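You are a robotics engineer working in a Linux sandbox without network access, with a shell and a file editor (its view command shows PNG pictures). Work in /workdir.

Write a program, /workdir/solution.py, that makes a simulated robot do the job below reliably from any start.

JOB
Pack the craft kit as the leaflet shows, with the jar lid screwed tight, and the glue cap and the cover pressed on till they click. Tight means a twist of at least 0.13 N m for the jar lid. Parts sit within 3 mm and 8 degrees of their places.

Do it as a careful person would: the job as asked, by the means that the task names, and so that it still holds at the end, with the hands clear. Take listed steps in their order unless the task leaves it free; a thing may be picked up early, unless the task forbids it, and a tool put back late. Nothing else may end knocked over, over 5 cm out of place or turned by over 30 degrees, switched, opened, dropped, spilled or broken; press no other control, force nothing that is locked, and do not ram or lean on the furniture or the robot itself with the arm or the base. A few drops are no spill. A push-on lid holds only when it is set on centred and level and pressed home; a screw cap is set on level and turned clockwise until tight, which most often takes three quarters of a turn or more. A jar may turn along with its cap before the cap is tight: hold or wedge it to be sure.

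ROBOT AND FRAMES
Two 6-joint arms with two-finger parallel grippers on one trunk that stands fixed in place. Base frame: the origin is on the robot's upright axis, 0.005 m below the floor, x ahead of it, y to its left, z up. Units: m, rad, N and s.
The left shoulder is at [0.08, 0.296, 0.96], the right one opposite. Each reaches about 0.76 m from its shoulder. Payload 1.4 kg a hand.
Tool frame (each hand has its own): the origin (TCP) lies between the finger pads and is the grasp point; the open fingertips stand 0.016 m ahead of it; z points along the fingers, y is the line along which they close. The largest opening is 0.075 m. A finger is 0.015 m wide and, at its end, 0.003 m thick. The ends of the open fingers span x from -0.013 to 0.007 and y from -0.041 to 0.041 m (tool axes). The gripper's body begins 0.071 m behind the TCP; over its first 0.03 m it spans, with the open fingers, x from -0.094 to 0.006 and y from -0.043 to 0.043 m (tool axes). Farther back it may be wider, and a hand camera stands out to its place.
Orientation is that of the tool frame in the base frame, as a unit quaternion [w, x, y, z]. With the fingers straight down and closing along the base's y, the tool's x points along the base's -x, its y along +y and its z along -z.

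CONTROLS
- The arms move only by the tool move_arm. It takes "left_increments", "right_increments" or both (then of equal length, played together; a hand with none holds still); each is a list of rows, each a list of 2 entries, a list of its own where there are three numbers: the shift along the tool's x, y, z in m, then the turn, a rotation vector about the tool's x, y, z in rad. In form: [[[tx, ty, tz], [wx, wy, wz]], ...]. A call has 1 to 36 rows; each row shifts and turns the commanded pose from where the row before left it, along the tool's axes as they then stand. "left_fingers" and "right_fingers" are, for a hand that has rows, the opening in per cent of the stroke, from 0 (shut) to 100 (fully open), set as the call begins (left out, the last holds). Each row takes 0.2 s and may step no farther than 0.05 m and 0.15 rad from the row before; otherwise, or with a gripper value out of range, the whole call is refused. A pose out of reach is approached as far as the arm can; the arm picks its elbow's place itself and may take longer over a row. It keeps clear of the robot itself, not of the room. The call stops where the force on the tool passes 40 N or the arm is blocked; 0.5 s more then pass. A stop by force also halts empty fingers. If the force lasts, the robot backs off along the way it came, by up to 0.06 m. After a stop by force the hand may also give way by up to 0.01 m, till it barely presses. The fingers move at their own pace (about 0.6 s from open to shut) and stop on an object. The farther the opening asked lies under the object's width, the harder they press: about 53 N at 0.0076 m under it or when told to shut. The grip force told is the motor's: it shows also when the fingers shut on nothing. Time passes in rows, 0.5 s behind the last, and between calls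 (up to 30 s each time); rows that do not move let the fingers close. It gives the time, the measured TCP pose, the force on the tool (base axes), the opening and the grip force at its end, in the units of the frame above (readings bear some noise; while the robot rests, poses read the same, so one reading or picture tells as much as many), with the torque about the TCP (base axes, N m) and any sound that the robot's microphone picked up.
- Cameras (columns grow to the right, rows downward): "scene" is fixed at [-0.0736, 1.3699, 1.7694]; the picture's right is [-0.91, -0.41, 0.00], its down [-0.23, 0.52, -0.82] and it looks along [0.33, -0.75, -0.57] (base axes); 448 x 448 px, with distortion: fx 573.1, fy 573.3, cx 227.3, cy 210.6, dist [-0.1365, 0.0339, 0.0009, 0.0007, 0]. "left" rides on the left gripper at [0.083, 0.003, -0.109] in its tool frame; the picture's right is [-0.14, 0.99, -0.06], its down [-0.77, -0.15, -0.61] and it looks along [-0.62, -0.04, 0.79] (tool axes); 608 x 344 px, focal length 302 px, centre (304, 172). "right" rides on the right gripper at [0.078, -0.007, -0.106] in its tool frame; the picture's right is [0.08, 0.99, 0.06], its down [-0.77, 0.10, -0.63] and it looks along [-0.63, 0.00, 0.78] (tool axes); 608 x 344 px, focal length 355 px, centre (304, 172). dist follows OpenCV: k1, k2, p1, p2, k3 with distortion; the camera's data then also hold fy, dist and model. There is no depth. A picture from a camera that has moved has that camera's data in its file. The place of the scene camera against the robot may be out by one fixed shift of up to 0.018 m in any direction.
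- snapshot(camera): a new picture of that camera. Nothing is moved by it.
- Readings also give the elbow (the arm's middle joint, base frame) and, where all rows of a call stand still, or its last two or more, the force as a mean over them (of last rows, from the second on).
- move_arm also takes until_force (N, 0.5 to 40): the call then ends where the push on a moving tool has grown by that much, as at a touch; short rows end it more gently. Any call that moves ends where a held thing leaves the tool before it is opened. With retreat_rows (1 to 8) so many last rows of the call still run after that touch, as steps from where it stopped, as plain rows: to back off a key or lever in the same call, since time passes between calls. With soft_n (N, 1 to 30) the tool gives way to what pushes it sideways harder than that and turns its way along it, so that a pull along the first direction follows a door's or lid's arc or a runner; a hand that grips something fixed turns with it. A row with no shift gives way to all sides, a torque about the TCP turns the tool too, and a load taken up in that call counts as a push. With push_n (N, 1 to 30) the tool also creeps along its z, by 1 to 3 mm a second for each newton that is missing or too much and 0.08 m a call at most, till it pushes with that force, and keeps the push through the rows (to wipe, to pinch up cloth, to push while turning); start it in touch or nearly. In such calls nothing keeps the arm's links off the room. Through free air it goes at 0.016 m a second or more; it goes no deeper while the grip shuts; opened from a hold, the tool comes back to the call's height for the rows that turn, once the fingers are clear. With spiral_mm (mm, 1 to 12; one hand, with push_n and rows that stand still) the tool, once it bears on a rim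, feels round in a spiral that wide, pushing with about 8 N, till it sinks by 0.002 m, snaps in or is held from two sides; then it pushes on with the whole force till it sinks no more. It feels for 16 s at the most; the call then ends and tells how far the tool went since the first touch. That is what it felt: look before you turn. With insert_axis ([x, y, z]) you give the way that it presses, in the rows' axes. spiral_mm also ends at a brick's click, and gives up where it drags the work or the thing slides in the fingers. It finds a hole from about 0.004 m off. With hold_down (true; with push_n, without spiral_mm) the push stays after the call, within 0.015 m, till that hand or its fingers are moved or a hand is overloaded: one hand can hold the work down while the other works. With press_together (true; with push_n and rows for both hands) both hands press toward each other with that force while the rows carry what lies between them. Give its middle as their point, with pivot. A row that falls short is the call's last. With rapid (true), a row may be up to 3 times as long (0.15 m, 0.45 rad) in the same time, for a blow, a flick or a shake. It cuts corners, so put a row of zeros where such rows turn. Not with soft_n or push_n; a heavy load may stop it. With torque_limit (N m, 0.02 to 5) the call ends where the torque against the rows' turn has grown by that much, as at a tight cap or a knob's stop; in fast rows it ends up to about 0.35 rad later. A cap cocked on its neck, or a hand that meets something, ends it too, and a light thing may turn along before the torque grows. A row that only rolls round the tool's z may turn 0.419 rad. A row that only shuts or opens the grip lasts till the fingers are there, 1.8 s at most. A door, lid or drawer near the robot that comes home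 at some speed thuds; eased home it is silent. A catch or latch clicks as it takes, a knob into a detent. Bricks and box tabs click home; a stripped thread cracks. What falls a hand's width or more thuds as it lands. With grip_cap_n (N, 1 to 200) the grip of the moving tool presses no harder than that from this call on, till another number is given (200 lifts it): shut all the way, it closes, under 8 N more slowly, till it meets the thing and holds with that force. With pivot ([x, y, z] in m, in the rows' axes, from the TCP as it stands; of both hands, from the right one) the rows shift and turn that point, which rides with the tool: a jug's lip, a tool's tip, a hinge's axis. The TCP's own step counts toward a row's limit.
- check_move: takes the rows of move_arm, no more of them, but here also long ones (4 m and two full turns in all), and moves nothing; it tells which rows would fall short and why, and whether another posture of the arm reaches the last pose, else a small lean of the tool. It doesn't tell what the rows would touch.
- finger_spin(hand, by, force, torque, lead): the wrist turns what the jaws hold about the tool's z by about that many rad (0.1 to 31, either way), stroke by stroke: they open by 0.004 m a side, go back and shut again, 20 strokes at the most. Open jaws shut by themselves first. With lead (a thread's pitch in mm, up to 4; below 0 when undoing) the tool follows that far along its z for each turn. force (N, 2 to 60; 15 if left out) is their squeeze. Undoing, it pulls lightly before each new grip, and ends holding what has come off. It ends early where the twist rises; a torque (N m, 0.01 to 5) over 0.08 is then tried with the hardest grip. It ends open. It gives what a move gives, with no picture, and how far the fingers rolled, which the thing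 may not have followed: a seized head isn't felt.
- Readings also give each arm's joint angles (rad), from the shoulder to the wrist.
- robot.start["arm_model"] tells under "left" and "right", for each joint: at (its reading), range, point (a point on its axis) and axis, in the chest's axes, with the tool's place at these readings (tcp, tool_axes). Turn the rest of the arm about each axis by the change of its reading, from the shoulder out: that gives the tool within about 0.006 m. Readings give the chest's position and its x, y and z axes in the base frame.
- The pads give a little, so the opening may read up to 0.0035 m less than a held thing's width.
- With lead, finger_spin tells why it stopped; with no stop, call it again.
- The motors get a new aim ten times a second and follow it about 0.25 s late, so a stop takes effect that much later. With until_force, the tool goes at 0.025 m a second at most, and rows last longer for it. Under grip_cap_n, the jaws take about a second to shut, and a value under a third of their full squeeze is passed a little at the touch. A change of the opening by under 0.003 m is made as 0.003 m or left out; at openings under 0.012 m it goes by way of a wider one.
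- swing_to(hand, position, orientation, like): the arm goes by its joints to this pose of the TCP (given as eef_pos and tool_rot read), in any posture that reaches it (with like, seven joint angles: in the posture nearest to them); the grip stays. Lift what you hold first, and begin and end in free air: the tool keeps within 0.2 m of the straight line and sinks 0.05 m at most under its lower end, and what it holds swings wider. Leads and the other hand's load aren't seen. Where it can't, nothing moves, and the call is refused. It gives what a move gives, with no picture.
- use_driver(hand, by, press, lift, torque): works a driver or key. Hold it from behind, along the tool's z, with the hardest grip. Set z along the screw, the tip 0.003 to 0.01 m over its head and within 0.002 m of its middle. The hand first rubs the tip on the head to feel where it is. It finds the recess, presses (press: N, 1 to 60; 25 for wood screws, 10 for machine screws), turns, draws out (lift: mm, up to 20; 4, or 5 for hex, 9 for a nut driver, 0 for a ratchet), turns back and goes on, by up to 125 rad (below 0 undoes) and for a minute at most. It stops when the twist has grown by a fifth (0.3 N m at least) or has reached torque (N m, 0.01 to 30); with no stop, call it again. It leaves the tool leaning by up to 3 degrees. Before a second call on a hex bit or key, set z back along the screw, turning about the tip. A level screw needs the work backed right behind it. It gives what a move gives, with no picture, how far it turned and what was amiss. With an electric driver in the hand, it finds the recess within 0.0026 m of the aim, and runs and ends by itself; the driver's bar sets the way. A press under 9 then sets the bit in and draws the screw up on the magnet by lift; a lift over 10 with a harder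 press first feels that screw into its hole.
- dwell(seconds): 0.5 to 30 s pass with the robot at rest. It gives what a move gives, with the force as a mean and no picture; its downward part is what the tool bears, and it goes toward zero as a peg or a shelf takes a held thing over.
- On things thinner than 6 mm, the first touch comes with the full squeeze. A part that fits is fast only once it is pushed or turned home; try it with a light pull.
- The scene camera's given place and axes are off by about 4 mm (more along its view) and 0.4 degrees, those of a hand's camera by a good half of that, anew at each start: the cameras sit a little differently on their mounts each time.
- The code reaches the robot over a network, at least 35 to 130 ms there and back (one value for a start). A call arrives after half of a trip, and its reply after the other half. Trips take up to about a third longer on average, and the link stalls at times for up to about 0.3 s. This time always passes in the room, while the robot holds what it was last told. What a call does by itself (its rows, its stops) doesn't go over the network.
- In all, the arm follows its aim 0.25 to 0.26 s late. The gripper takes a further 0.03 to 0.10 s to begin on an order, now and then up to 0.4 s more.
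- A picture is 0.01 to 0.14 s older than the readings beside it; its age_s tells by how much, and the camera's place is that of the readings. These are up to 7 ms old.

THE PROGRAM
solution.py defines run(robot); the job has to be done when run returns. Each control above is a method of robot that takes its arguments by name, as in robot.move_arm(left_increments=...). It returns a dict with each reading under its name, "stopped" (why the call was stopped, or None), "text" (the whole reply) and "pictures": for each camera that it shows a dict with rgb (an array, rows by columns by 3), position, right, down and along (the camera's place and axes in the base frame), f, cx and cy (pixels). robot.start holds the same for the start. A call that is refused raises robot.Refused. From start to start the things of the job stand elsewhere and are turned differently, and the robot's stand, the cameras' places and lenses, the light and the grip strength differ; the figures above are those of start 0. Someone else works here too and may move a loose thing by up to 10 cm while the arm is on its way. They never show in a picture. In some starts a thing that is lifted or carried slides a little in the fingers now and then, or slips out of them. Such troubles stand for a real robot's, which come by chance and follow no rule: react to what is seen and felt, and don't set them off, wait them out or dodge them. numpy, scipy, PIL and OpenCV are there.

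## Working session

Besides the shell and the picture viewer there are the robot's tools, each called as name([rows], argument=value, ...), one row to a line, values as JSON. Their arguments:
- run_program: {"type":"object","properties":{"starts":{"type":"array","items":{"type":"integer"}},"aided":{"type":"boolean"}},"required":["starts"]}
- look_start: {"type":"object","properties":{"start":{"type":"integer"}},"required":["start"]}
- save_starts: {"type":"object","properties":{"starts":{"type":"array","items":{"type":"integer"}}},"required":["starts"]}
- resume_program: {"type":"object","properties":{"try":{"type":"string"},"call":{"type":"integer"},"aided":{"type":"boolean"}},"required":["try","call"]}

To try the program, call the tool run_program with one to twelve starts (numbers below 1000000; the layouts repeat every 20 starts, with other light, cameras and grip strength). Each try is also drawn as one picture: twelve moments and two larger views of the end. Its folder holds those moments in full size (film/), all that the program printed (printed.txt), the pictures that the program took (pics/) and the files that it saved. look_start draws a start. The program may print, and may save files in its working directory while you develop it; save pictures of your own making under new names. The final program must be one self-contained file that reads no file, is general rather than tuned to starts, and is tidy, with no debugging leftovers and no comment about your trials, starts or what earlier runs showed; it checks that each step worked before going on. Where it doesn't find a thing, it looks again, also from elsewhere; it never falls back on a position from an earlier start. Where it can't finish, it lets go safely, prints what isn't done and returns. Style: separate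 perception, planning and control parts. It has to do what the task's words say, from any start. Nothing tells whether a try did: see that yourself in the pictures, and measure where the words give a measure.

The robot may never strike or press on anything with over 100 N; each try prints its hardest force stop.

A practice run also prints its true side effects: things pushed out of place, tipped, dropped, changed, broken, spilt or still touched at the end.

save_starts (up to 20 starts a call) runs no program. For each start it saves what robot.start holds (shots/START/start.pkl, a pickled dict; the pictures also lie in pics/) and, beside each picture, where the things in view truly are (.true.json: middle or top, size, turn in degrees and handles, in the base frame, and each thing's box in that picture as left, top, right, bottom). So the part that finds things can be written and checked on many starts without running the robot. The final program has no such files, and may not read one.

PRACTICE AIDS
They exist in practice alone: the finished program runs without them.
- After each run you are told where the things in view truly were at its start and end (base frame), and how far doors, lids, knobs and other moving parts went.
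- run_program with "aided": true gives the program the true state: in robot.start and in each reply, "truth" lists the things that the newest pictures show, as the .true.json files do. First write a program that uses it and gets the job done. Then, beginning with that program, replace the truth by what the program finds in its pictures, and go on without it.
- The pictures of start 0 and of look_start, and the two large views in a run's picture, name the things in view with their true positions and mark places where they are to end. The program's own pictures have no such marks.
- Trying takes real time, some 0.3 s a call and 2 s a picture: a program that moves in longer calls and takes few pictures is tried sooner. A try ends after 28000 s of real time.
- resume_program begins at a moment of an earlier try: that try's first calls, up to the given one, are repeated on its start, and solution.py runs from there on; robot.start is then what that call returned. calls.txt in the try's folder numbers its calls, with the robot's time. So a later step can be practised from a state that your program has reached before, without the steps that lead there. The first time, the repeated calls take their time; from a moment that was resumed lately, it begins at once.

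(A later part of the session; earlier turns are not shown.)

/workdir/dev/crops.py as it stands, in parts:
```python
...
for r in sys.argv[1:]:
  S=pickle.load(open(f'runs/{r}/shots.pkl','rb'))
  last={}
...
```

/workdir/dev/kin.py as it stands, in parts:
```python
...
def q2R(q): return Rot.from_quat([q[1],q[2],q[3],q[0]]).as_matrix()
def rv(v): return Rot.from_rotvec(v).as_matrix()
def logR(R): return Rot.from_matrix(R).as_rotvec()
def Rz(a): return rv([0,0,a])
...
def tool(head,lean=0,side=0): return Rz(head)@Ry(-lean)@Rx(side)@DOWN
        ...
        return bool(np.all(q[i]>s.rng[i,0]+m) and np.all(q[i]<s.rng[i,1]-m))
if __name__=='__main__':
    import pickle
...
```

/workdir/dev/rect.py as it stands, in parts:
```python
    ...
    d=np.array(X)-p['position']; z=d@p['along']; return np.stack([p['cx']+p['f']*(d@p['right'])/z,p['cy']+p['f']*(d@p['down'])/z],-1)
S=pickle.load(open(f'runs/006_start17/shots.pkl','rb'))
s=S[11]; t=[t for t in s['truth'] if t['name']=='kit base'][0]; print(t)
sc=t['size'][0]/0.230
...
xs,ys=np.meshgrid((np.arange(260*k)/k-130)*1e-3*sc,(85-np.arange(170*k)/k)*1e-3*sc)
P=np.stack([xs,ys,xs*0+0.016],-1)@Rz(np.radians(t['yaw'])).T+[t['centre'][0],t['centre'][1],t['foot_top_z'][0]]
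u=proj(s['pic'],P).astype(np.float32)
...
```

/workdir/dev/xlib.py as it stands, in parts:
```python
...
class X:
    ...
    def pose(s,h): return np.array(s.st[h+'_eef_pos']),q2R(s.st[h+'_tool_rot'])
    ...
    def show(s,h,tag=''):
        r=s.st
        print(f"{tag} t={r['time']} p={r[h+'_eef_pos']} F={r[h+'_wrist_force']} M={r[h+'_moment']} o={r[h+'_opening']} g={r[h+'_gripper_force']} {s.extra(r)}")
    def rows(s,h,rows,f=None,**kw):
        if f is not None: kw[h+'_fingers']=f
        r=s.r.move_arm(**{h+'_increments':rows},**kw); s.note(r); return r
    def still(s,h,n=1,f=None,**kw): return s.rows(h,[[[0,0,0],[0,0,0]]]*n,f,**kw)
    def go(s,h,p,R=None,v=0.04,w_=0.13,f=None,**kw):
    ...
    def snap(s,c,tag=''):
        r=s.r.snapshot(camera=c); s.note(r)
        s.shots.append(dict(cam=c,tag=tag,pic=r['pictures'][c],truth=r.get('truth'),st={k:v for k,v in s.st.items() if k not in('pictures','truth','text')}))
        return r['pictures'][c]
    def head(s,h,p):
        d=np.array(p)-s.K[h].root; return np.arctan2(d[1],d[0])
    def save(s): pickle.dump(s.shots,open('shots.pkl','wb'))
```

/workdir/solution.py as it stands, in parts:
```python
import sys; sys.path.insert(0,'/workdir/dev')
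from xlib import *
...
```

View /workdir/v/a.png

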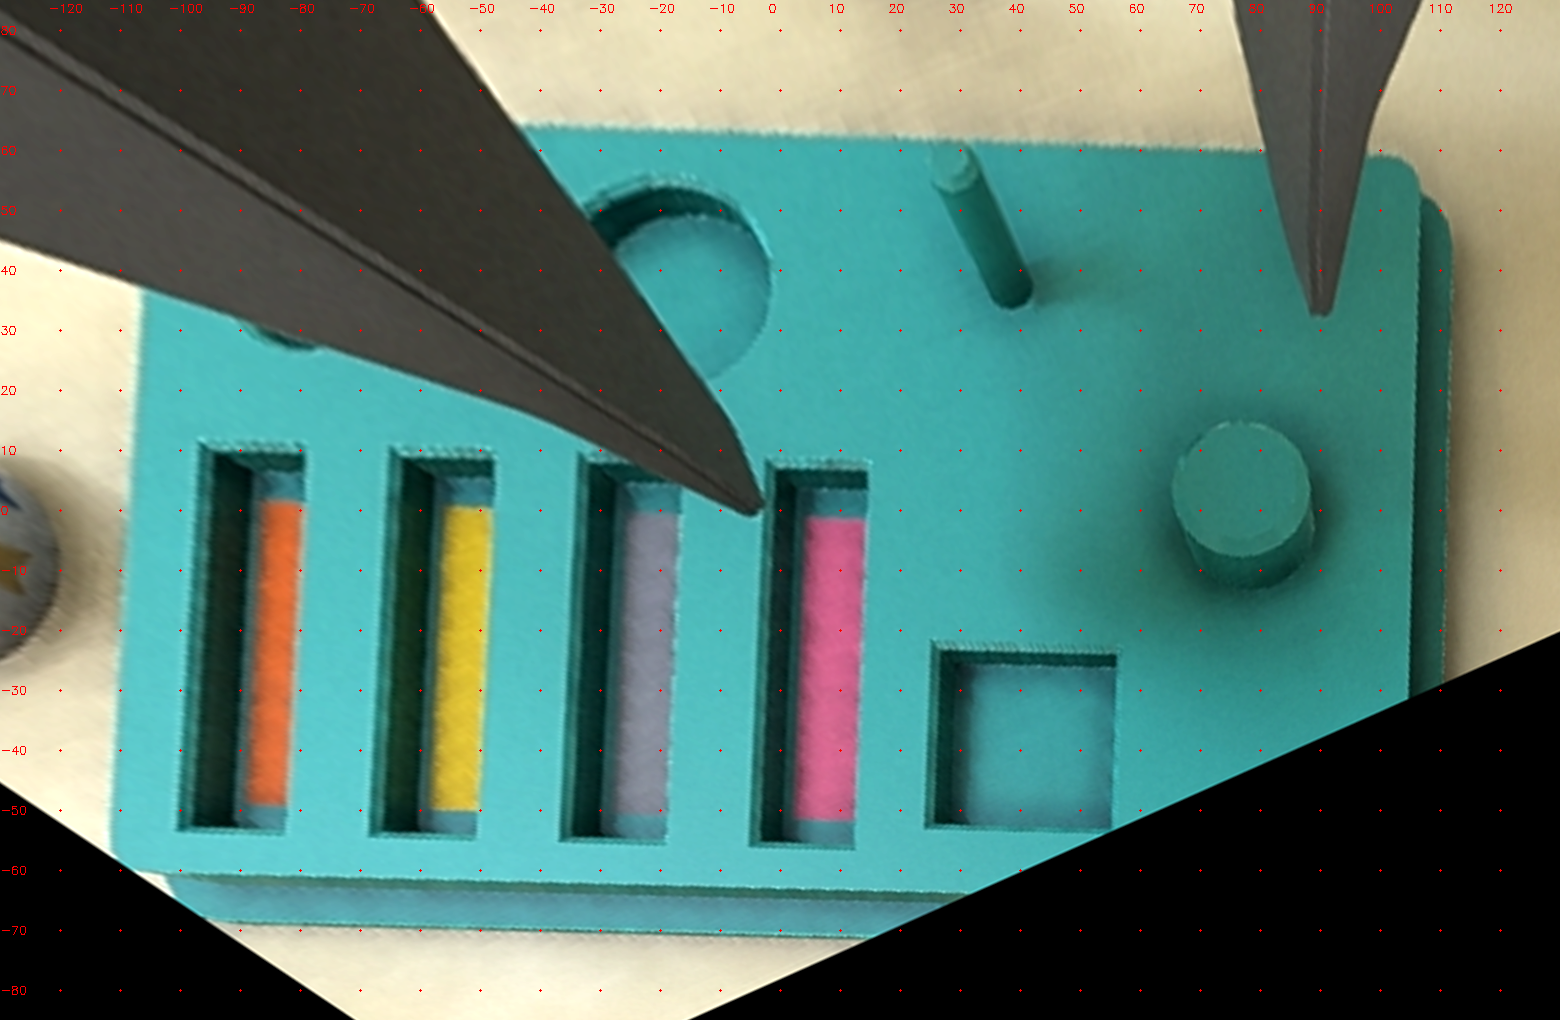

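```bash
cd /workdir; cat > dev/fing.py <<'E'
import pickle,sys,cv2,numpy as np
sys.path.insert(0,'dev')
from kin import *
# space carving of the gripper from the start pictures (camera mounts differ)
import glob
ims=[]
for i in (0,1,2,3,4,5):
    s=pickle.load(open(f'shots/{i}/start.pkl','rb'))
    for h in ('left','right'):
        p=s['pictures'][h]; R=q2R(s[h+'_tool_rot']); t=np.array(s[h+'_eef_pos'])
        C=np.array([p['right'],p['down'],p['along']]).T
        print(i,h,np.round(R.T@(p['position']-t),4),np.round(np.degrees(logR(R.T@C)),1),p['f'])
        im=np.clip((p['rgb'][:,:,::-1]/255.)**0.6*255,0,255).astype(np.uint8).copy()
        def pr(X):
            d=(np.array(X)@R.T+t-p['position'])@C; return d[...,:2]/d[...,2:]*p['f']+[p['cx'],p['cy']]
        for sy in(-1,1):
            o=0.0375
            P=[[x,sy*(o+y),z] for x,y,z in [(0.002,0,0.016),(-0.002,0,0.016),(0.002,0.002,0.016),(-0.002,0.002,0.016),(0.008,0,-0.01),(0.008,0.01,-0.015),(0.008,0.028,-0.06),(0.008,0,-0.06),(-0.06,0,-0.06)]]
            cv2.polylines(im,[cv2.convexHull(pr(P).astype(np.int32))],True,(0,0,255))
        P=[[x,y,z] for x in(0.008,-0.094) for y in(-0.066,0.066) for z in(-0.06,-0.09)]
        cv2.polylines(im,[cv2.convexHull(pr(P).astype(np.int32))],True,(0,255,0))
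        cv2.circle(im,tuple(pr([0,0,0]).astype(int)),2,(0,0,255))
        ims.append(im)
cv2.imwrite('v/a.png',np.vstack([np.hstack(ims[i:i+3]) for i in range(0,9,3)]))
E
python3 dev/fing.py
```

```text
0 left [ 0.0826  0.0025 -0.1087] [-31.2 -29.8  95.2] 301.8
0 right [ 0.0773 -0.007  -0.1046] [-28.6 -31.9  80.8] 354.8
1 left [ 0.0824  0.0071 -0.1098] [-29.2 -31.4  88.4] 364.1
1 right [ 0.0819 -0.0072 -0.1075] [-28.  -29.7  79. ] 353.4
2 left [ 0.0748  0.0128 -0.105 ] [-31.3 -33.3  90.9] 317.5
2 right [ 0.0762 -0.0098 -0.1048] [-24.  -26.8  80.1] 339.3
3 left [ 0.0831  0.0056 -0.11  ] [-30.2 -24.4  95.9] 347.6
3 right [ 0.085  -0.0041 -0.1084] [-34.2 -30.5  85.8] 363.9
4 left [ 0.0836  0.0115 -0.1097] [-29.5 -31.3  92.4] 307.5
4 right [ 0.0807 -0.0051 -0.11  ] [-36.1 -30.4  86. ] 293.8
5 left [ 0.0796  0.0096 -0.1115] [-27.3 -35.6  87.5] 316.4
5 right [ 0.0833 -0.0111 -0.1073] [-33.8 -25.7  84.5] 331.7
```

View /workdir/v/a.png

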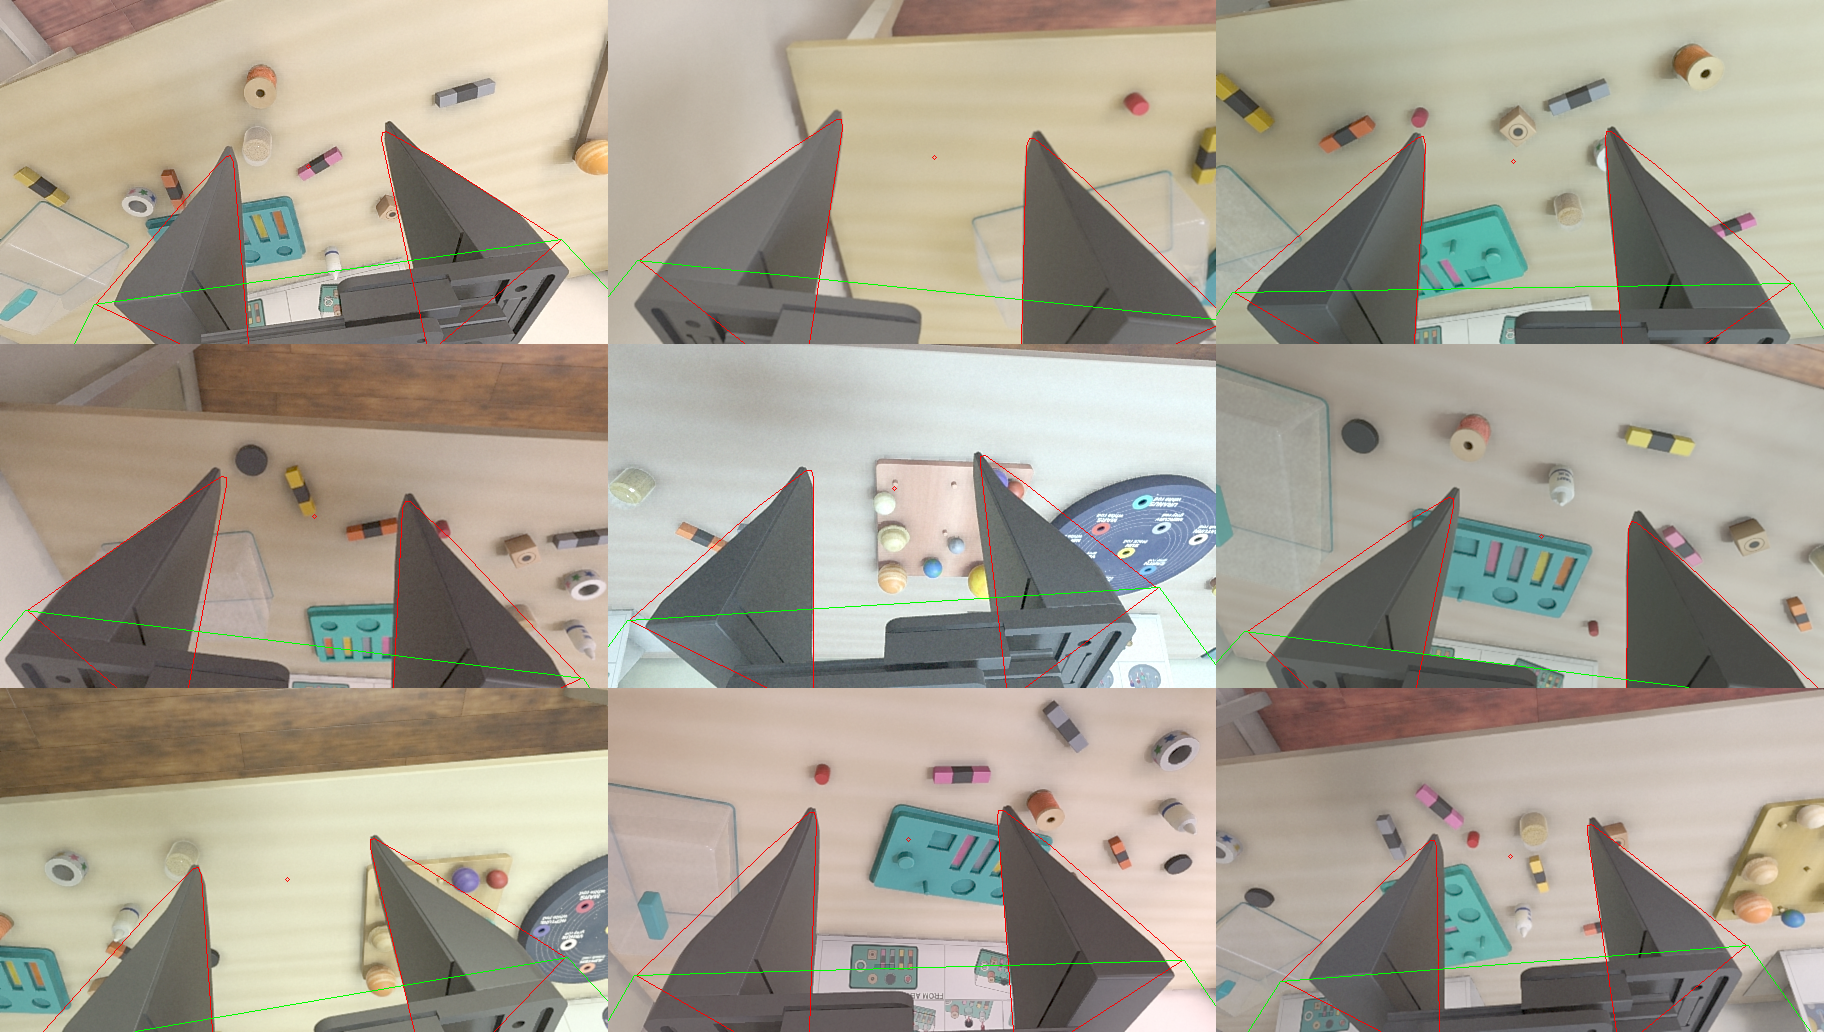

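```bash
cd /workdir; cat > dev/vis.py <<'E'
import cv2,numpy as np
from kin import *
def T4(R,t):
    T=np.eye(4); T[:3,:3]=R; T[:3,3]=t; return T
def inv(T): return T4(T[:3,:3].T,-T[:3,:3].T@T[:3,3])
def app(T,P): return np.asarray(P)@T[:3,:3].T+T[:3,3]
class View:
    def __init__(s,pic,st=None,h=None):
        s.rgb=pic['rgb']; s.f=pic['f']; s.c=np.array([pic['cx']-0.5,pic['cy']-0.5])
        M=np.array([pic['right'],pic['down'],pic['along']]).T; U,_,V=np.linalg.svd(M)
        s.T=T4(U@V,pic['position']); s.H,s.W=s.rgb.shape[:2]
        s.im=cv2.GaussianBlur(s.rgb.astype(np.float32),(0,0),0.6)
        s.free=np.ones((s.H,s.W),np.uint8)
        if h in('left','right'):
            s.tool=T4(q2R(st[h+'_tool_rot']),st[h+'_eef_pos']); s.mount=inv(s.tool)@s.T; s.q=np.array(st[h+'_joint angles'])
            o=st[h+'_opening']/2; A=inv(s.mount)
            hulls=[[[x,sy*(o+y),z] for x,y,z in [(0.002,0,0.017),(-0.002,0,0.017),(0.002,0.002,0.017),(0.008,0,-0.01),(0.008,0.01,-0.015),(0.008,0.028,-0.06),(0.008,0.028,-0.07),(0.008,0,-0.06),(-0.06,0,-0.06)]] for sy in(-1,1)]
            hulls.append([[x,y,z] for x in(0.008,-0.094) for y in(-0.066,0.066) for z in(-0.063,-0.09)])
            for P in hulls: cv2.fillConvexPoly(s.free,cv2.convexHull(s.px(app(A,P)).astype(np.int32)),0)
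            s.free=cv2.erode(s.free,cv2.getStructuringElement(cv2.MORPH_ELLIPSE,(25,25)))
    def px(s,P): return P[...,:2]/np.maximum(P[...,2:],1e-3)*s.f+s.c
    def inside(s,u,m=3):
        ok=(u[:,0]>m)&(u[:,0]<s.W-1-m)&(u[:,1]>m)&(u[:,1]<s.H-1-m)
        i=np.where(ok[:,None],u,0).astype(int)
        return ok&(s.free[i[:,1],i[:,0]]>0)
    def profiles(s,u,n,r,step=0.5):
        d=np.arange(-r-step,r+step*1.5,step); t=np.stack([-n[:,1],n[:,0]],1); v=0
        for k in(-1.5,0,1.5):
            g=((u+k*t)[:,None]+d[None,:,None]*n[:,None]).astype(np.float32)
            v=v+cv2.remap(s.im,g[...,0],g[...,1],cv2.INTER_LINEAR,borderMode=cv2.BORDER_REPLICATE)/3
        return d[1:-1],(v[:,2:]-v[:,:-2])/(2*step),v[:,1:-1]
def normals(v,A,P,T):
    u=v.px(app(A,P)); t=v.px(app(A,P+1e-4*T))-u; t/=np.linalg.norm(t,axis=1,keepdims=True)+1e-12
    return u,np.stack([t[:,1],-t[:,0]],1)
def match(v,u,n,sig,thr=1.5):
    d,g,val=v.profiles(u,n,max(2.5,np.ceil(2.5*sig))); m=np.linalg.norm(g,axis=2)
    pk=(m[:,1:-1]>=m[:,:-2])&(m[:,1:-1]>m[:,2:])&(m[:,1:-1]>thr)
    sc=np.where(pk,m[:,1:-1]/(m[:,1:-1]+8)*np.exp(-0.5*(d[1:-1]/sig)**2),0)
    k=sc.argmax(1)+1; i=np.arange(len(u)); a,b,c=m[i,k-1],m[i,k],m[i,k+1]
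    off=d[k]+0.5*np.clip(0.5*(a-c)/np.minimum(a-2*b+c,-1e-6),-1,1)
    return off,sc.max(1)
def rrect(cx,cy,w,h,r,z,step=2.0):
    P=[];T=[]
    for k,(a,b) in enumerate([(w,h),(h,w)]*2):
        M=Rz(k*np.pi/2); n=max(0,int(round((b-2*r)/step)))if b-2*r>0.5 else 0
        n=NFIX.setdefault((round(cx/6),round(cy/6),KEY[0],k,0),n)
        if n:
            y=((np.arange(n)+.5)/n-.5)*(b-2*r-(2 if r==0 else 0))
            P.append(np.stack([y*0+a/2,y,y*0],1)@M.T);T.append(np.tile(M[:,1],(n,1)))
        n=NFIX.setdefault((round(cx/6),round(cy/6),KEY[0],k,1),int(round(r*np.pi/2/step)))
        if n:
            t=(np.arange(n)+.5)/n*np.pi/2
            P.append(np.stack([a/2-r+r*np.cos(t),b/2-r+r*np.sin(t),t*0],1)@M.T);T.append(np.stack([-np.sin(t),np.cos(t),t*0],1)@M.T)
    return np.vstack(P)+[cx,cy,z],np.vstack(T)
NFIX={};KEY=[0]
E
cat > dev/ba.py <<'E'
import pickle,sys
sys.path.insert(0,'/workdir/dev')
from vis import *
G0=dict(W=230,H=144,rl=8,zl=7,dw=216,dh=129,rd=6,zd=15,zf=7,s0=-88,sp=32,sy=-23,sw=16,sl=65,kw=11,kl=50,ch=1.0,qx=43,qy=-38,qw=30,jx=-18,jy=37,jr=18,bx=-80,by=39,br=13,px=38,py=38,pr=3.5,pz=39,hx=79,hy=0,hr=11,hz=28)
def feats(g):
    F=[('deck',0,0,g['dw'],g['dh'],g['rd'],g['zd']),('deckfoot',0,0,g['dw'],g['dh'],g['rd'],g['zl']),('ledge',0,0,g['W'],g['H'],g['rl'],g['zl']),('foot',0,0,g['W'],g['H'],g['rl'],0)]
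    holes=[(g['s0']+i*g['sp'],g['sy'],g['sw'],g['sl'],0) for i in range(4)]+[(g['qx'],g['qy'],g['qw'],g['qw'],0),(g['jx'],g['jy'],2*g['jr'],2*g['jr'],g['jr']),(g['bx'],g['by'],2*g['br'],2*g['br'],g['br'])]
    for x,y,w,h,r in holes:
        F+=[('rim',x,y,w,h,r,g['zd']-g['ch']),('floor',x,y,w,h,r,g['zf'])]
    for i in range(4): F.append(('strip',g['s0']+i*g['sp'],g['sy'],g['kw'],g['kl'],0,g['zf']))
    pegs=[(g[k+'x'],g[k+'y'],g[k+'r'],g[k+'z']) for k in 'ph']
    for x,y,r,z in pegs: F+=[('pegtop',x,y,2*r,2*r,r,z),('pegfoot',x,y,2*r,2*r,r,g['zd'])]
    return F,holes,pegs
F0=feats(G0)[0]
def edges(g,cam):
    F,holes,pegs=feats(g);P=[];T=[];K=[]
    for i,f in enumerate(F):
        KEY[0]=i; p,t=rrect(0,0,*f[3:]); p=p+[f[1],f[2],0];P.append(p);T.append(t);K+=[f[0]]*len(p)
    for x,y,r,z in pegs:
        d=cam[:2]-[x,y];L=np.linalg.norm(d);a=np.arctan2(d[1],d[0]);b=np.arccos(min(1,r/L))
        for s in(-1,1):
            zz=g['zd']+(z-g['zd'])*np.linspace(.1,.9,10)
            P.append(np.stack([zz*0+x+r*np.cos(a+s*b),zz*0+y+r*np.sin(a+s*b),zz],1));T.append(np.tile([0,0,1.],(10,1)));K+=['pegside']*10
    return np.vstack(P),np.vstack(T),np.array(K)
def sd(P,x,y,w,h,r):
    q=np.abs(P[...,:2]-[x,y])-[w/2-r,h/2-r]
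    return np.linalg.norm(np.maximum(q,0),axis=-1)+np.minimum(q.max(-1),0)-r
def visible(g,P,cam):
    F,holes,pegs=feats(g)
    d=cam-P;d/=np.linalg.norm(d,axis=1,keepdims=True)
    Q=P[:,None]+d[:,None]*np.r_[np.arange(1,14,1.),np.arange(14,50,3)][None,:,None]
    e=0.15
    h=np.where(sd(Q,*F[2][1:6])<-e,g['zl'],-1);h=np.where(sd(Q,*F[0][1:6])<-e,g['zd'],h)
    for o in holes:
        s=sd(Q,*o); h=np.where(s<e,g['zf']-1,np.minimum(h,g['zd']-g['ch']+s*0.5))
    for x,y,r,z in pegs: h=np.where(sd(Q,x,y,2*r,2*r,r)<-e,z,h)
    return (Q[...,2]>h).all(1)
def setup(v,A,g,sc):
    cam=inv(A)[:3,3]/sc; P,T,K=edges(g,cam)
    ok=v.inside(v.px(app(A,P*sc))); ok[ok]=visible(g,P[ok],cam)
    return P*sc,T,K,ok
def step(v,A,P,T,sig):
    u,n=normals(v,A,P,T); off,w=match(v,u,n,sig); C=app(A,P)
    N=np.c_[n,-(n*C[:,:2]).sum(1)/C[:,2]]*(v.f/C[:,2:]); c=C.mean(0)
    J=np.c_[N,np.cross(C-c,N)]
    lam=np.diag([1/0.003**2]*3+[1/0.03**2]*3)*sig**2*3
    x=np.linalg.solve((J.T*w)@J+lam,(J.T*w)@off); R=rv(x[3:])
    return T4(R,c-R@c+x[:3])@A,w.mean()
def track(v,A,g,sc,wide=True):
    best=None
    P,T,K,ok=setup(v,A,g,sc)
    starts=[A]
    if wide:
        gx=cv2.Sobel(v.im,-1,1,0)/8;gy=cv2.Sobel(v.im,-1,0,1)/8
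        a,b,c=(gx*gx).sum(2),(gx*gy).sum(2),(gy*gy).sum(2);nn=(a+c+25)
        E=cv2.GaussianBlur(np.dstack([(a-c)/nn,2*b/nn])*v.free[...,None],(0,0),2)
        cand=[]
        for rz in(-.06,-.03,0,.03,.06):
          for k in (0.96,1,1.04):
            c0=app(A,P[ok]).mean(0); R=rv(c0/np.linalg.norm(c0)*rz); B=T4(R,c0*(k-1))@A
            u,n=normals(v,B,P[ok],T[ok]); o=np.stack([n[:,0]**2-n[:,1]**2,2*n[:,0]*n[:,1]],1)
            D=np.stack(np.meshgrid(np.arange(-40,41,2),np.arange(-40,41,2)),-1).reshape(-1,2)
            U=(u[None]+D[:,None]+.5).astype(int); S=(E[np.clip(U[...,1],0,v.H-1),np.clip(U[...,0],0,v.W-1)]*o).sum((1,2))
            j=S.argmax(); cand.append((S[j],T4(np.eye(3),np.r_[D[j]*c0[2]/v.f,0])@B))
        starts=[c[1] for c in sorted(cand,key=lambda c:-c[0])[:4]]
    for B in starts:
        for sigs in(((5,5,4,4,3,3),(3,2,2,2,1.5,1.5,1,1,1,1)) if wide else ((1.5,1,1,1,1),)):
            P,T,K,ok=setup(v,B,g,sc)
            for sig in sigs: B,q=step(v,B,P[ok],T[ok],sig)
        if best is None or q>best[1]: best=B,q
    return best
def draw(v,A,g,sc,k=2):
    im=cv2.resize(v.rgb[:,:,::-1],None,fx=k,fy=k,interpolation=cv2.INTER_CUBIC); P,T,K,ok=setup(v,A,g,sc)
    for u in v.px(app(A,P[ok])): cv2.circle(im,tuple(np.round(((u+.5)*k-.5)*16).astype(int)),12,(0,0,255),-1,cv2.LINE_AA,4)
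    return im[::-1,::-1]
def bundle(V,g,fixed,its=6,sig=1.0):
    names=[k for k in g if k not in fixed]
    for it in range(its):
        H=np.eye(len(names))*2;b=np.zeros(len(names));res={}
        for v in V:
            v.A,v.q_=track(v,v.A,g,v.sc,False)
            P,T,K,ok=setup(v,v.A,g,v.sc);P=P[ok];u,n=normals(v,v.A,P,T[ok]);off,w=match(v,u,n,sig);C=app(v.A,P)
            N=np.c_[n,-(n*C[:,:2]).sum(1)/C[:,2]]*(v.f/C[:,2:]);J=np.c_[N,np.cross(C,N)];cam=inv(v.A)[:3,3]/v.sc
            D=np.stack([(((edges({**g,k:g[k]+0.01},cam)[0][ok]*v.sc-P)/0.01)@v.A[:3,:3].T*N).sum(1) for k in names],1)
            D=D-J@np.linalg.solve((J.T*w)@J,(J.T*w)@D)
            H+=(D.T*w)@D;b+=(D.T*w)@off
            for k in set(K): res.setdefault(str(k),[]).append(np.c_[off,w][K[ok]==k])
        x=np.linalg.solve(H,b)
        for k,d in zip(names,x): g[k]+=d
    print({k:round(float(x),2) for k,x in g.items()})
    print({k:(round(float(np.sqrt(np.average(np.vstack(r)[:,0]**2,weights=np.vstack(r)[:,1]))),2),round(float(np.vstack(r)[:,1].mean()),2)) for k,r in res.items()})
if __name__=='__main__':
    V=[];g=dict(G0)
    for r in('006_start17','006_start19'):
        for s in pickle.load(open(f'runs/{r}/shots.pkl','rb')):
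            if s['tag']!='base': continue
            v=View(s['pic'],s['st'],s['cam']);t=[t for t in s['truth'] if t['name']=='kit base'][0]
            v.sc=t['size'][0]/230; v.B=T4(Rz(np.radians(t['yaw'])),[*t['centre'][:2],t['foot_top_z'][0]])
            v.A,q=track(v,inv(v.T)@v.B,g,v.sc);V.append(v)
    for sig in (2.5,1.5,1.0):
        bundle(V,g,['W'],5,sig)
        for v in V:
            A,q=track(v,inv(v.T)@v.B,g,v.sc)
            if q>v.q_+0.01: v.A=A
    for v in V:
        true=v.B@inv(v.A)@inv(v.mount); E=inv(v.tool)@true
        print(round(v.q_,2),'tool',np.round(E[:3,3]*1000,1),np.round(np.degrees(logR(E[:3,:3])),1),'world',np.round((true-v.tool)[:3,3]*1000,1),np.round(v.q,2))
    pickle.dump((V,g),open('dev/ba.pkl','wb'))
    cv2.imwrite('v/a.png',np.vstack([draw(V[i],V[i].A,g,V[i].sc,3)[300:] for i in(12,26)]))
E
time python3 dev/ba.py
```

```text
{'W': 230.0, 'H': 143.98, 'rl': 9.24, 'zl': 4.73, 'dw': 217.48, 'dh': 130.83, 'rd': 6.28, 'zd': 16.33, 'zf': 9.65, 's0': -88.48, 'sp': 31.73, 'sy': -24.66, 'sw': 15.98, 'sl': 66.31, 'kw': 11.78, 'kl': 53.84, 'ch': 1.03, 'qx': 43.16, 'qy': -38.45, 'qw': 30.72, 'jx': -21.08, 'jy': 38.37, 'jr': 18.1, 'bx': -81.67, 'by': 38.41, 'br': 13.23, 'px': 38.51, 'py': 39.57, 'pr': 3.66, 'pz': 38.19, 'hx': 80.76, 'hy': -0.9, 'hr': 10.83, 'hz': 27.08}
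{'pegside': (0.77, 0.57), 'foot': (0.28, 0.78), 'rim': (0.5, 0.79), 'floor': (1.0, 0.66), 'strip': (0.62, 0.75), 'ledge': (0.69, 0.74), 'deck': (0.32, 0.77), 'pegfoot': (0.46, 0.62), 'deckfoot': (0.43, 0.76), 'pegtop': (0.56, 0.67)}
{'W': 230.0, 'H': 143.8, 'rl': 11.91, 'zl': 4.26, 'dw': 216.96, 'dh': 130.54, 'rd': 6.25, 'zd': 16.09, 'zf': 9.32, 's0': -88.34, 'sp': 31.69, 'sy': -24.93, 'sw': 15.93, 'sl': 64.88, 'kw': 11.75, 'kl': 54.1, 'ch': 1.11, 'qx': 43.16, 'qy': -38.37, 'qw': 30.47, 'jx': -21.12, 'jy': 38.34, 'jr': 18.01, 'bx': -81.6, 'by': 38.41, 'br': 13.16, 'px': 38.42, 'py': 39.4, 'pr': 3.72, 'pz': 38.07, 'hx': 80.6, 'hy': -0.96, 'hr': 10.9, 'hz': 26.83}
{'pegside': (0.54, 0.54), 'foot': (0.21, 0.78), 'rim': (0.34, 0.79), 'floor': (0.57, 0.62), 'strip': (0.46, 0.73), 'ledge': (0.3, 0.76), 'deck': (0.18, 0.77), 'pegfoot': (0.31, 0.61), 'deckfoot': (0.38, 0.74), 'pegtop': (0.36, 0.65)}
{'W': 230.0, 'H': 143.74, 'rl': 11.93, 'zl': 4.51, 'dw': 216.96, 'dh': 130.53, 'rd': 6.27, 'zd': 16.31, 'zf': 9.58, 's0': -88.32, 'sp': 31.69, 'sy': -24.93, 'sw': 15.91, 'sl': 64.76, 'kw': 11.75, 'kl': 54.08, 'ch': 1.09, 'qx': 43.17, 'qy': -38.36, 'qw': 30.4, 'jx': -21.1, 'jy': 38.34, 'jr': 17.98, 'bx': -81.57, 'by': 38.39, 'br': 13.15, 'px': 38.45, 'py': 39.38, 'pr': 3.74, 'pz': 38.33, 'hx': 80.62, 'hy': -0.95, 'hr': 10.91, 'hz': 27.02}
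{'pegside': (0.44, 0.51), 'foot': (0.21, 0.77), 'rim': (0.28, 0.77), 'floor': (0.41, 0.58), 'strip': (0.39, 0.69), 'ledge': (0.27, 0.74), 'deck': (0.16, 0.76), 'pegfoot': (0.27, 0.6), 'deckfoot': (0.33, 0.72), 'pegtop': (0.3, 0.63)}
0.71 tool [ 2.2  0.9 -4.9] [ 0.8 -1.  -1.7] world [-3.  -0.5  4.5] [0.44 0.48 0.   1.48 1.03 1.57 0.01]
0.73 tool [ 3.1  1.  -4.9] [ 1.  -1.3 -1.6] world [-3.6 -0.7  4.6] [0.45 0.57 0.   1.54 0.93 1.57 0.  ]
0.73 tool [ 3.   0.6 -4.8] [ 1.  -1.2 -1.7] world [-3.4 -0.9  4.5] [ 0.42  0.71  0.    1.45  0.89  1.57 -0.03]
0.73 tool [ 1.8 -2.1 -4.8] [ 1.7 -0.1 -1.5] world [ 1.  -2.9  4.6] [ 0.46  0.69  0.    1.47  0.89  1.51 -0.69]
0.72 tool [ 1.5 -3.6 -5.3] [ 1.5  0.9 -1.4] world [ 4.  -0.1  5.3] [ 0.52  0.65  0.    1.55  0.94  1.56 -1.43]
0.7 tool [ 6.   0.6 -4.6] [-0.1 -1.4 -1.7] world [-6.1  2.1  4. ] [0.4  0.56 0.   1.6  0.91 1.64 0.64]
0.68 tool [ 6.6 -2.  -4.9] [-1.2 -1.1 -1.7] world [-5.1  4.7  4.8] [0.33 0.52 0.   1.64 0.98 1.58 1.39]
0.78 tool [ 3.4 -1.  -6. ] [ 1.1 -1.1 -1.5] world [-4.5 -3.2  4.2] [ 0.39  0.49  0.    1.74  0.52  1.56 -0.04]
0.74 tool [ 3.   1.2 -4.6] [ 0.9 -1.1 -1.7] world [-4.  -0.6  3.9] [0.52 0.81 0.   1.33 0.79 1.58 0.06]
0.74 tool [ 3.2 -1.  -4.6] [ 1.1 -1.1 -1.5] world [-3.3 -2.6  3.9] [ 0.4   0.72  0.    1.52  0.72  1.57 -0.04]
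0.75 tool [ 3.3 -1.1 -4.8] [ 1.2 -1.  -1.5] world [-3.3 -2.8  4.1] [ 0.26  0.65  0.    1.62  0.67  1.54 -0.17]
0.73 tool [ 2.9 -1.6 -4.9] [ 1.1 -1.  -1.5] world [-2.4 -3.   4.5] [ 0.31  0.56  0.    1.78  0.69  1.55 -0.15]
0.73 tool [ 2.8 -0.  -4.7] [ 0.9 -1.2 -1.6] world [-2.9 -1.4  4.4] [0.44 0.63 0.   1.65 0.75 1.57 0.  ]
0.69 tool [ 3.4  1.2 -4.1] [ 0.9 -1.3 -1.7] world [-3.9 -0.5  3.8] [0.57 0.75 0.   1.46 0.84 1.58 0.12]
0.74 tool [ 3.  -0.4 -5. ] [ 0.9 -1.1 -1.5] world [-3.3 -2.   4.4] [0.44 0.44 0.   1.58 0.93 1.58 0.  ]
0.69 tool [ 3.6 -1.7 -2.9] [1.1 0.9 1.8] world [-4.3  0.3  2.3] [0.48 0.66 0.   1.18 1.16 1.57 0.  ]
0.71 tool [ 3.1 -0.4 -2.9] [1.5 1.  1.8] world [-3.1  1.2  2.5] [ 0.48  0.76  0.    1.23  1.05  1.57 -0.  ]
0.66 tool [ 3.7 -0.5 -2.8] [1.4 0.9 1.8] world [-3.8  1.4  2.4] [ 0.46  0.91  0.    1.08  1.06  1.57 -0.02]
0.72 tool [ 3.1  0.7 -2.4] [0.6 1.7 1.9] world [-3.3 -0.   2.1] [0.41 0.9  0.   1.12 1.05 1.63 0.62]
0.7 tool [ 1.5  0.7 -3.6] [-0.7  1.4  1.8] world [-1.3 -1.   3.6] [0.35 0.84 0.   1.2  1.1  1.58 1.37]
0.69 tool [ 4.9 -0.  -1.5] [ 1.7 -0.1  1.4] world [-2.   4.6  1. ] [ 0.52  0.75  0.    1.28  1.03  1.51 -0.65]
0.69 tool [ 3.2 -2.7 -0.6] [ 1.1 -1.3  1.5] world [-1.2  4.   0.6] [ 0.58  0.7   0.    1.35  1.09  1.56 -1.4 ]
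0.68 tool [ 5.2 -0.1 -2.1] [1.5 0.9 2. ] world [-5.   2.6 -0. ] [ 0.43  0.66  0.    1.45  0.64  1.54 -0.06]
0.71 tool [ 4.4  1.  -3.5] [1.5 0.5 1.6] world [-4.1  3.2  2.4] [ 0.32  0.78  0.    1.36  0.78  1.54 -0.15]
0.7 tool [ 4.2  0.5 -2.6] [1.6 0.9 1.8] world [-3.8  2.6  1.7] [ 0.43  0.89  0.    1.2   0.85  1.56 -0.05]
0.68 tool [ 4.3  1.6 -1.8] [1.3 1.1 1.9] world [-3.3  3.5  0.9] [0.54 1.06 0.   0.88 1.02 1.59 0.06]
0.7 tool [ 3.4  2.7 -1.6] [1.2 1.2 1.5] world [-1.9  4.   1.2] [0.58 0.95 0.   1.08 1.01 1.58 0.11]
0.68 tool [ 3.8  1.3 -2.4] [1.4 1.  1.6] world [-3.   2.9  2. ] [0.48 0.82 0.   1.33 0.9  1.57 0.  ]
0.67 tool [ 3.8  0.6 -2.7] [1.5 0.8 1.5] world [-3.3  2.4  2.3] [ 0.35  0.72  0.    1.52  0.81  1.55 -0.12]
0.71 tool [ 4.  -1.3 -1.9] [1.2 0.8 1.8] world [-4.4  0.9  1. ] [ 0.48  0.63  0.    1.27  1.03  1.56 -0.01]
real	3m21.864s
user	3m38.035s
sys	0m1.324s
```

View /workdir/v/a.png

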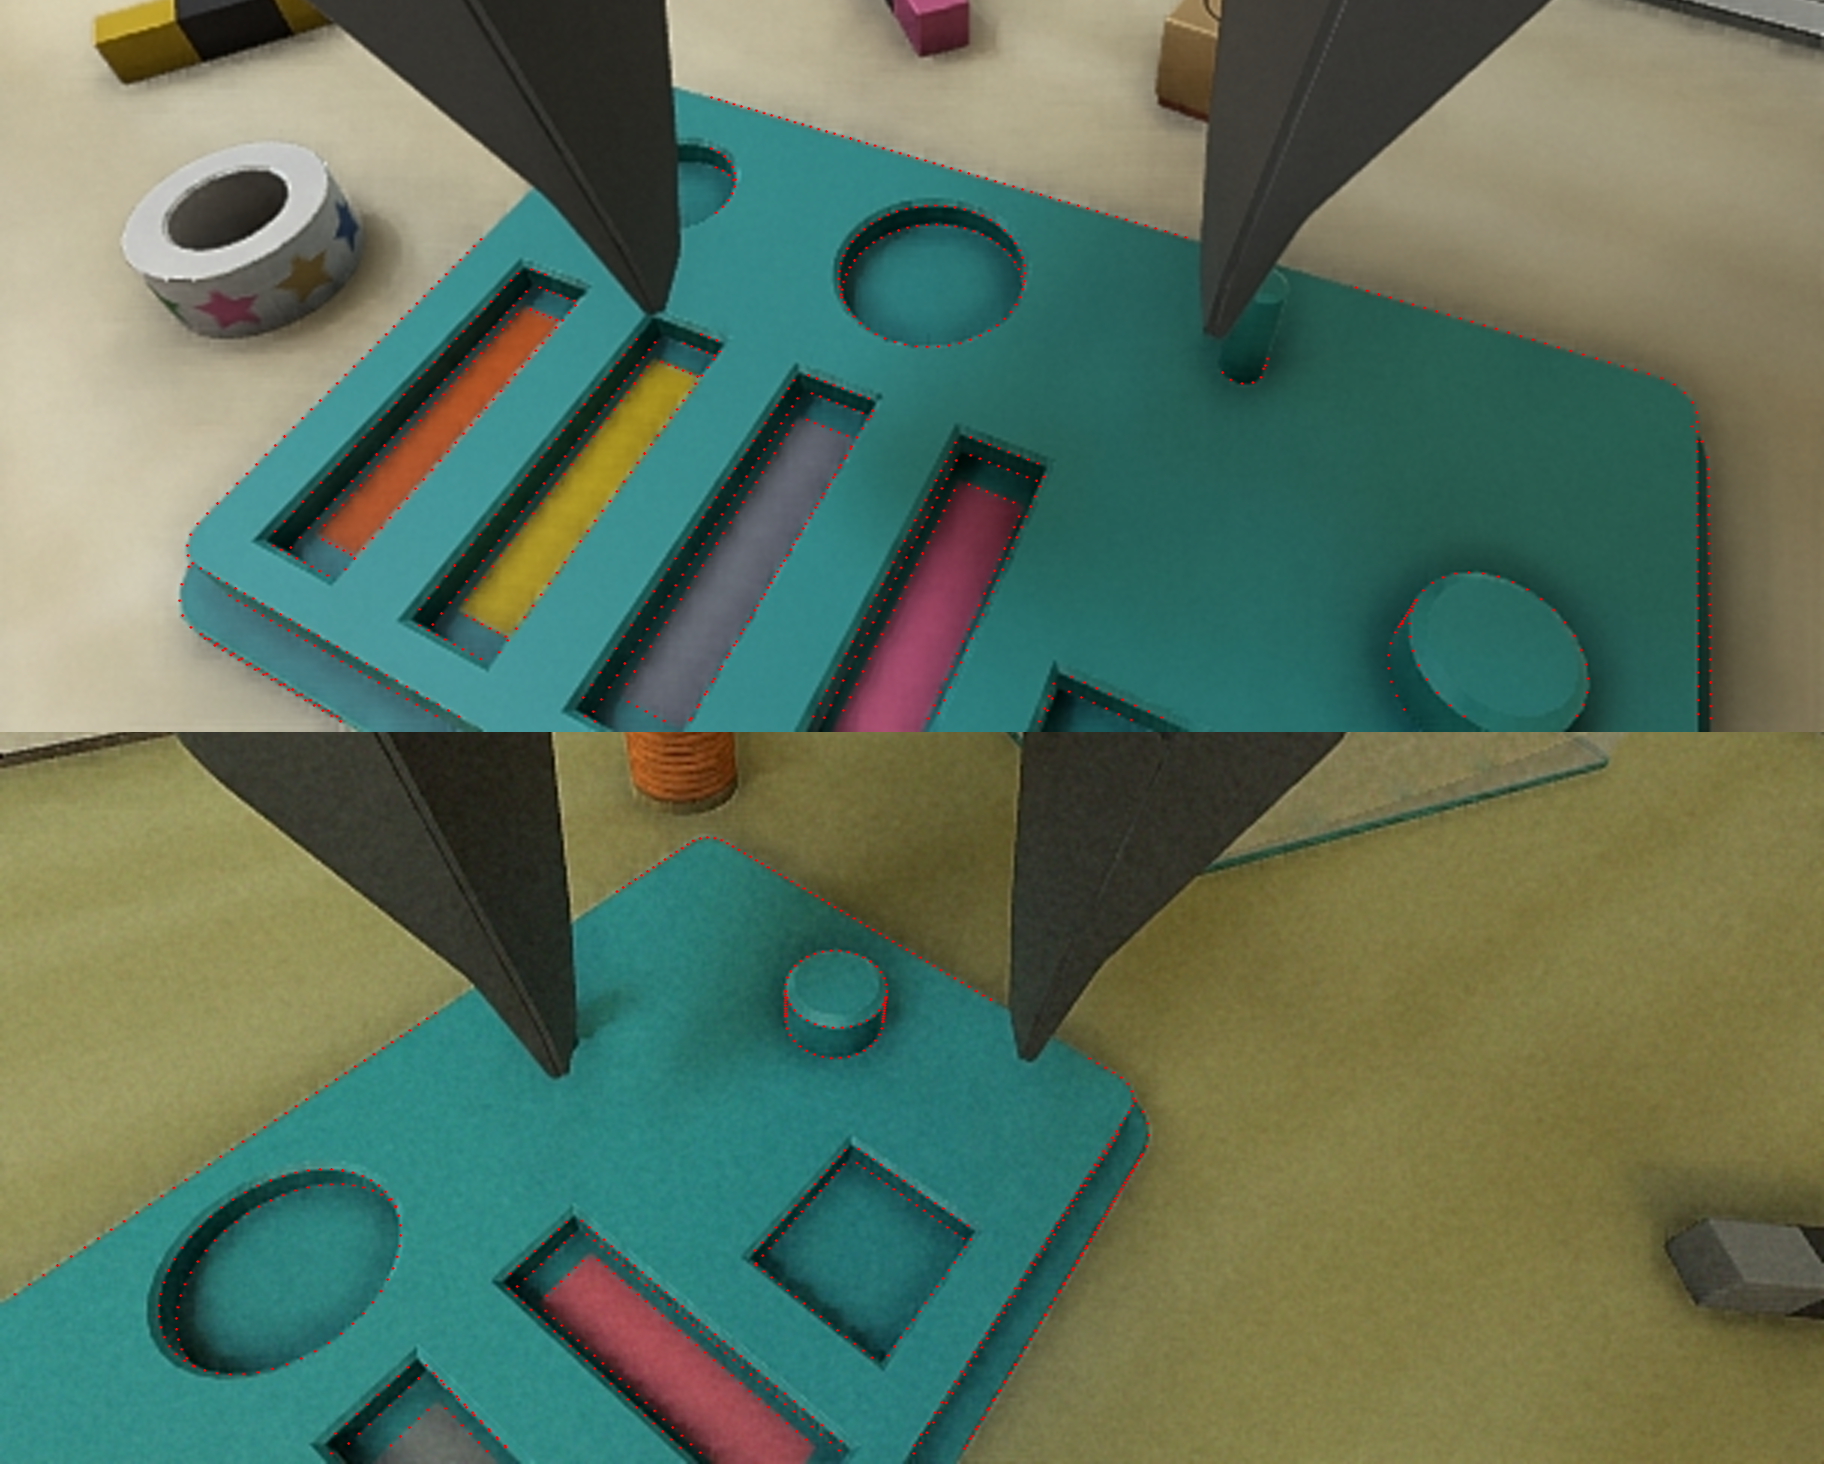

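```bash
cd /workdir; cat > solution.py <<'E'
import sys; sys.path.insert(0,'/workdir/dev')
from xlib import *
def run(robot):
    x=X(robot,True)
    def sh(h,d,n=1,extra=0,**kw):
        p,R=x.pose(h); x.rows(h,[[(R.T@np.array(d)/n).tolist(),[0,0,0]]]*n+[[[0,0,0],[0,0,0]]]*extra,**kw); return np.round((x.pose(h)[0]-p)*1000,1)
    try:
        z0=0.745
        h='right'; c=x.c('jar lid'); hd=x.head(h,c)
        x.go(h,[0.42,-0.2,0.96],tool(hd,0.3)@Rz(1.9),f=0)
        R=tool(hd,0.92)@Rz(1.9)
        x.go(h,c+[-0.05,-0.01,0.12],R); x.snap(h)
        x.go(h,c+[-0.012,-0.002,0.04],R); x.snap(h); x.snap('scene'); x.show(h,'above')
        print(sh(h,[0,0,-0.04],10,until_force=4)); x.show(h,'touch'); x.snap(h); print(x.c('jar lid'))
        print(sh(h,[-0.03,-0.006,0],6)); x.show(h,'drag'); x.snap(h); print(x.c('jar lid'))
        print(sh(h,[0,0,0.05],3)); x.snap(h); print(x.c('jar lid'))
        x.go(h,c+[-0.12,-0.03,0.16],R)
        x.go(h,[0.42,-0.25,0.96],tool(hd,0.3)@Rz(1.))
        h='left'; b=x.c('kit base'); B=Rz(np.radians(x.T['kit base']['yaw']))
        x.go(h,[0.42,0.1,0.85],tool(-0.4,0.1))
        for ax in range(3):
            for d in (2,1,1,0.5,0.5,-0.5,-0.5,-0.5,-0.5,-1,-1,3):
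                v=np.zeros(3); v[ax]=d*1e-3; print(ax,d,sh(h,v),x.st[h+'_wrist_force'])
        p=b+B@np.array([-0.0425*.95,-0.026*.95,0]); p[2]=z0+0.06
        R=tool(-0.04,0.4)
        x.go(h,p,R,f=45); x.snap(h); x.show(h,'above')
        print(sh(h,[0,0,-0.045],10,until_force=3)); x.show(h,'touch'); x.snap(h)
        sh(h,[0,0,0.002]); x.still(h,2,f=0,grip_cap_n=25); x.show(h,'grip')
        print(sh(h,[0.0,-0.065,0],8)); x.show(h,'drag'); x.snap(h); print(x.T['kit base'])
        print(sh(h,[0.0,0,0.03],4,3)); x.show(h,'lift'); x.snap(h); print(x.T['kit base'])
        print(sh(h,[0.0,0,-0.03],4)); x.still(h,2,f=40); sh(h,[0,0,0.06],3)
        x.go(h,[0.62,0.42,0.85],tool(0.2,0.8),f=100)
        x.go(h,[0.66,0.45,0.85],tool(0.25,1.1),f=100); x.show(h,'cam')
        print(sh(h,[0,0,-0.085],20,until_force=4)); x.show(h,'cam touch'); print(x.snap(h)['position']); x.snap('scene')
        sh(h,[0,0,0.08],3)
    finally: x.save()
E
```

```text
(no output)
```

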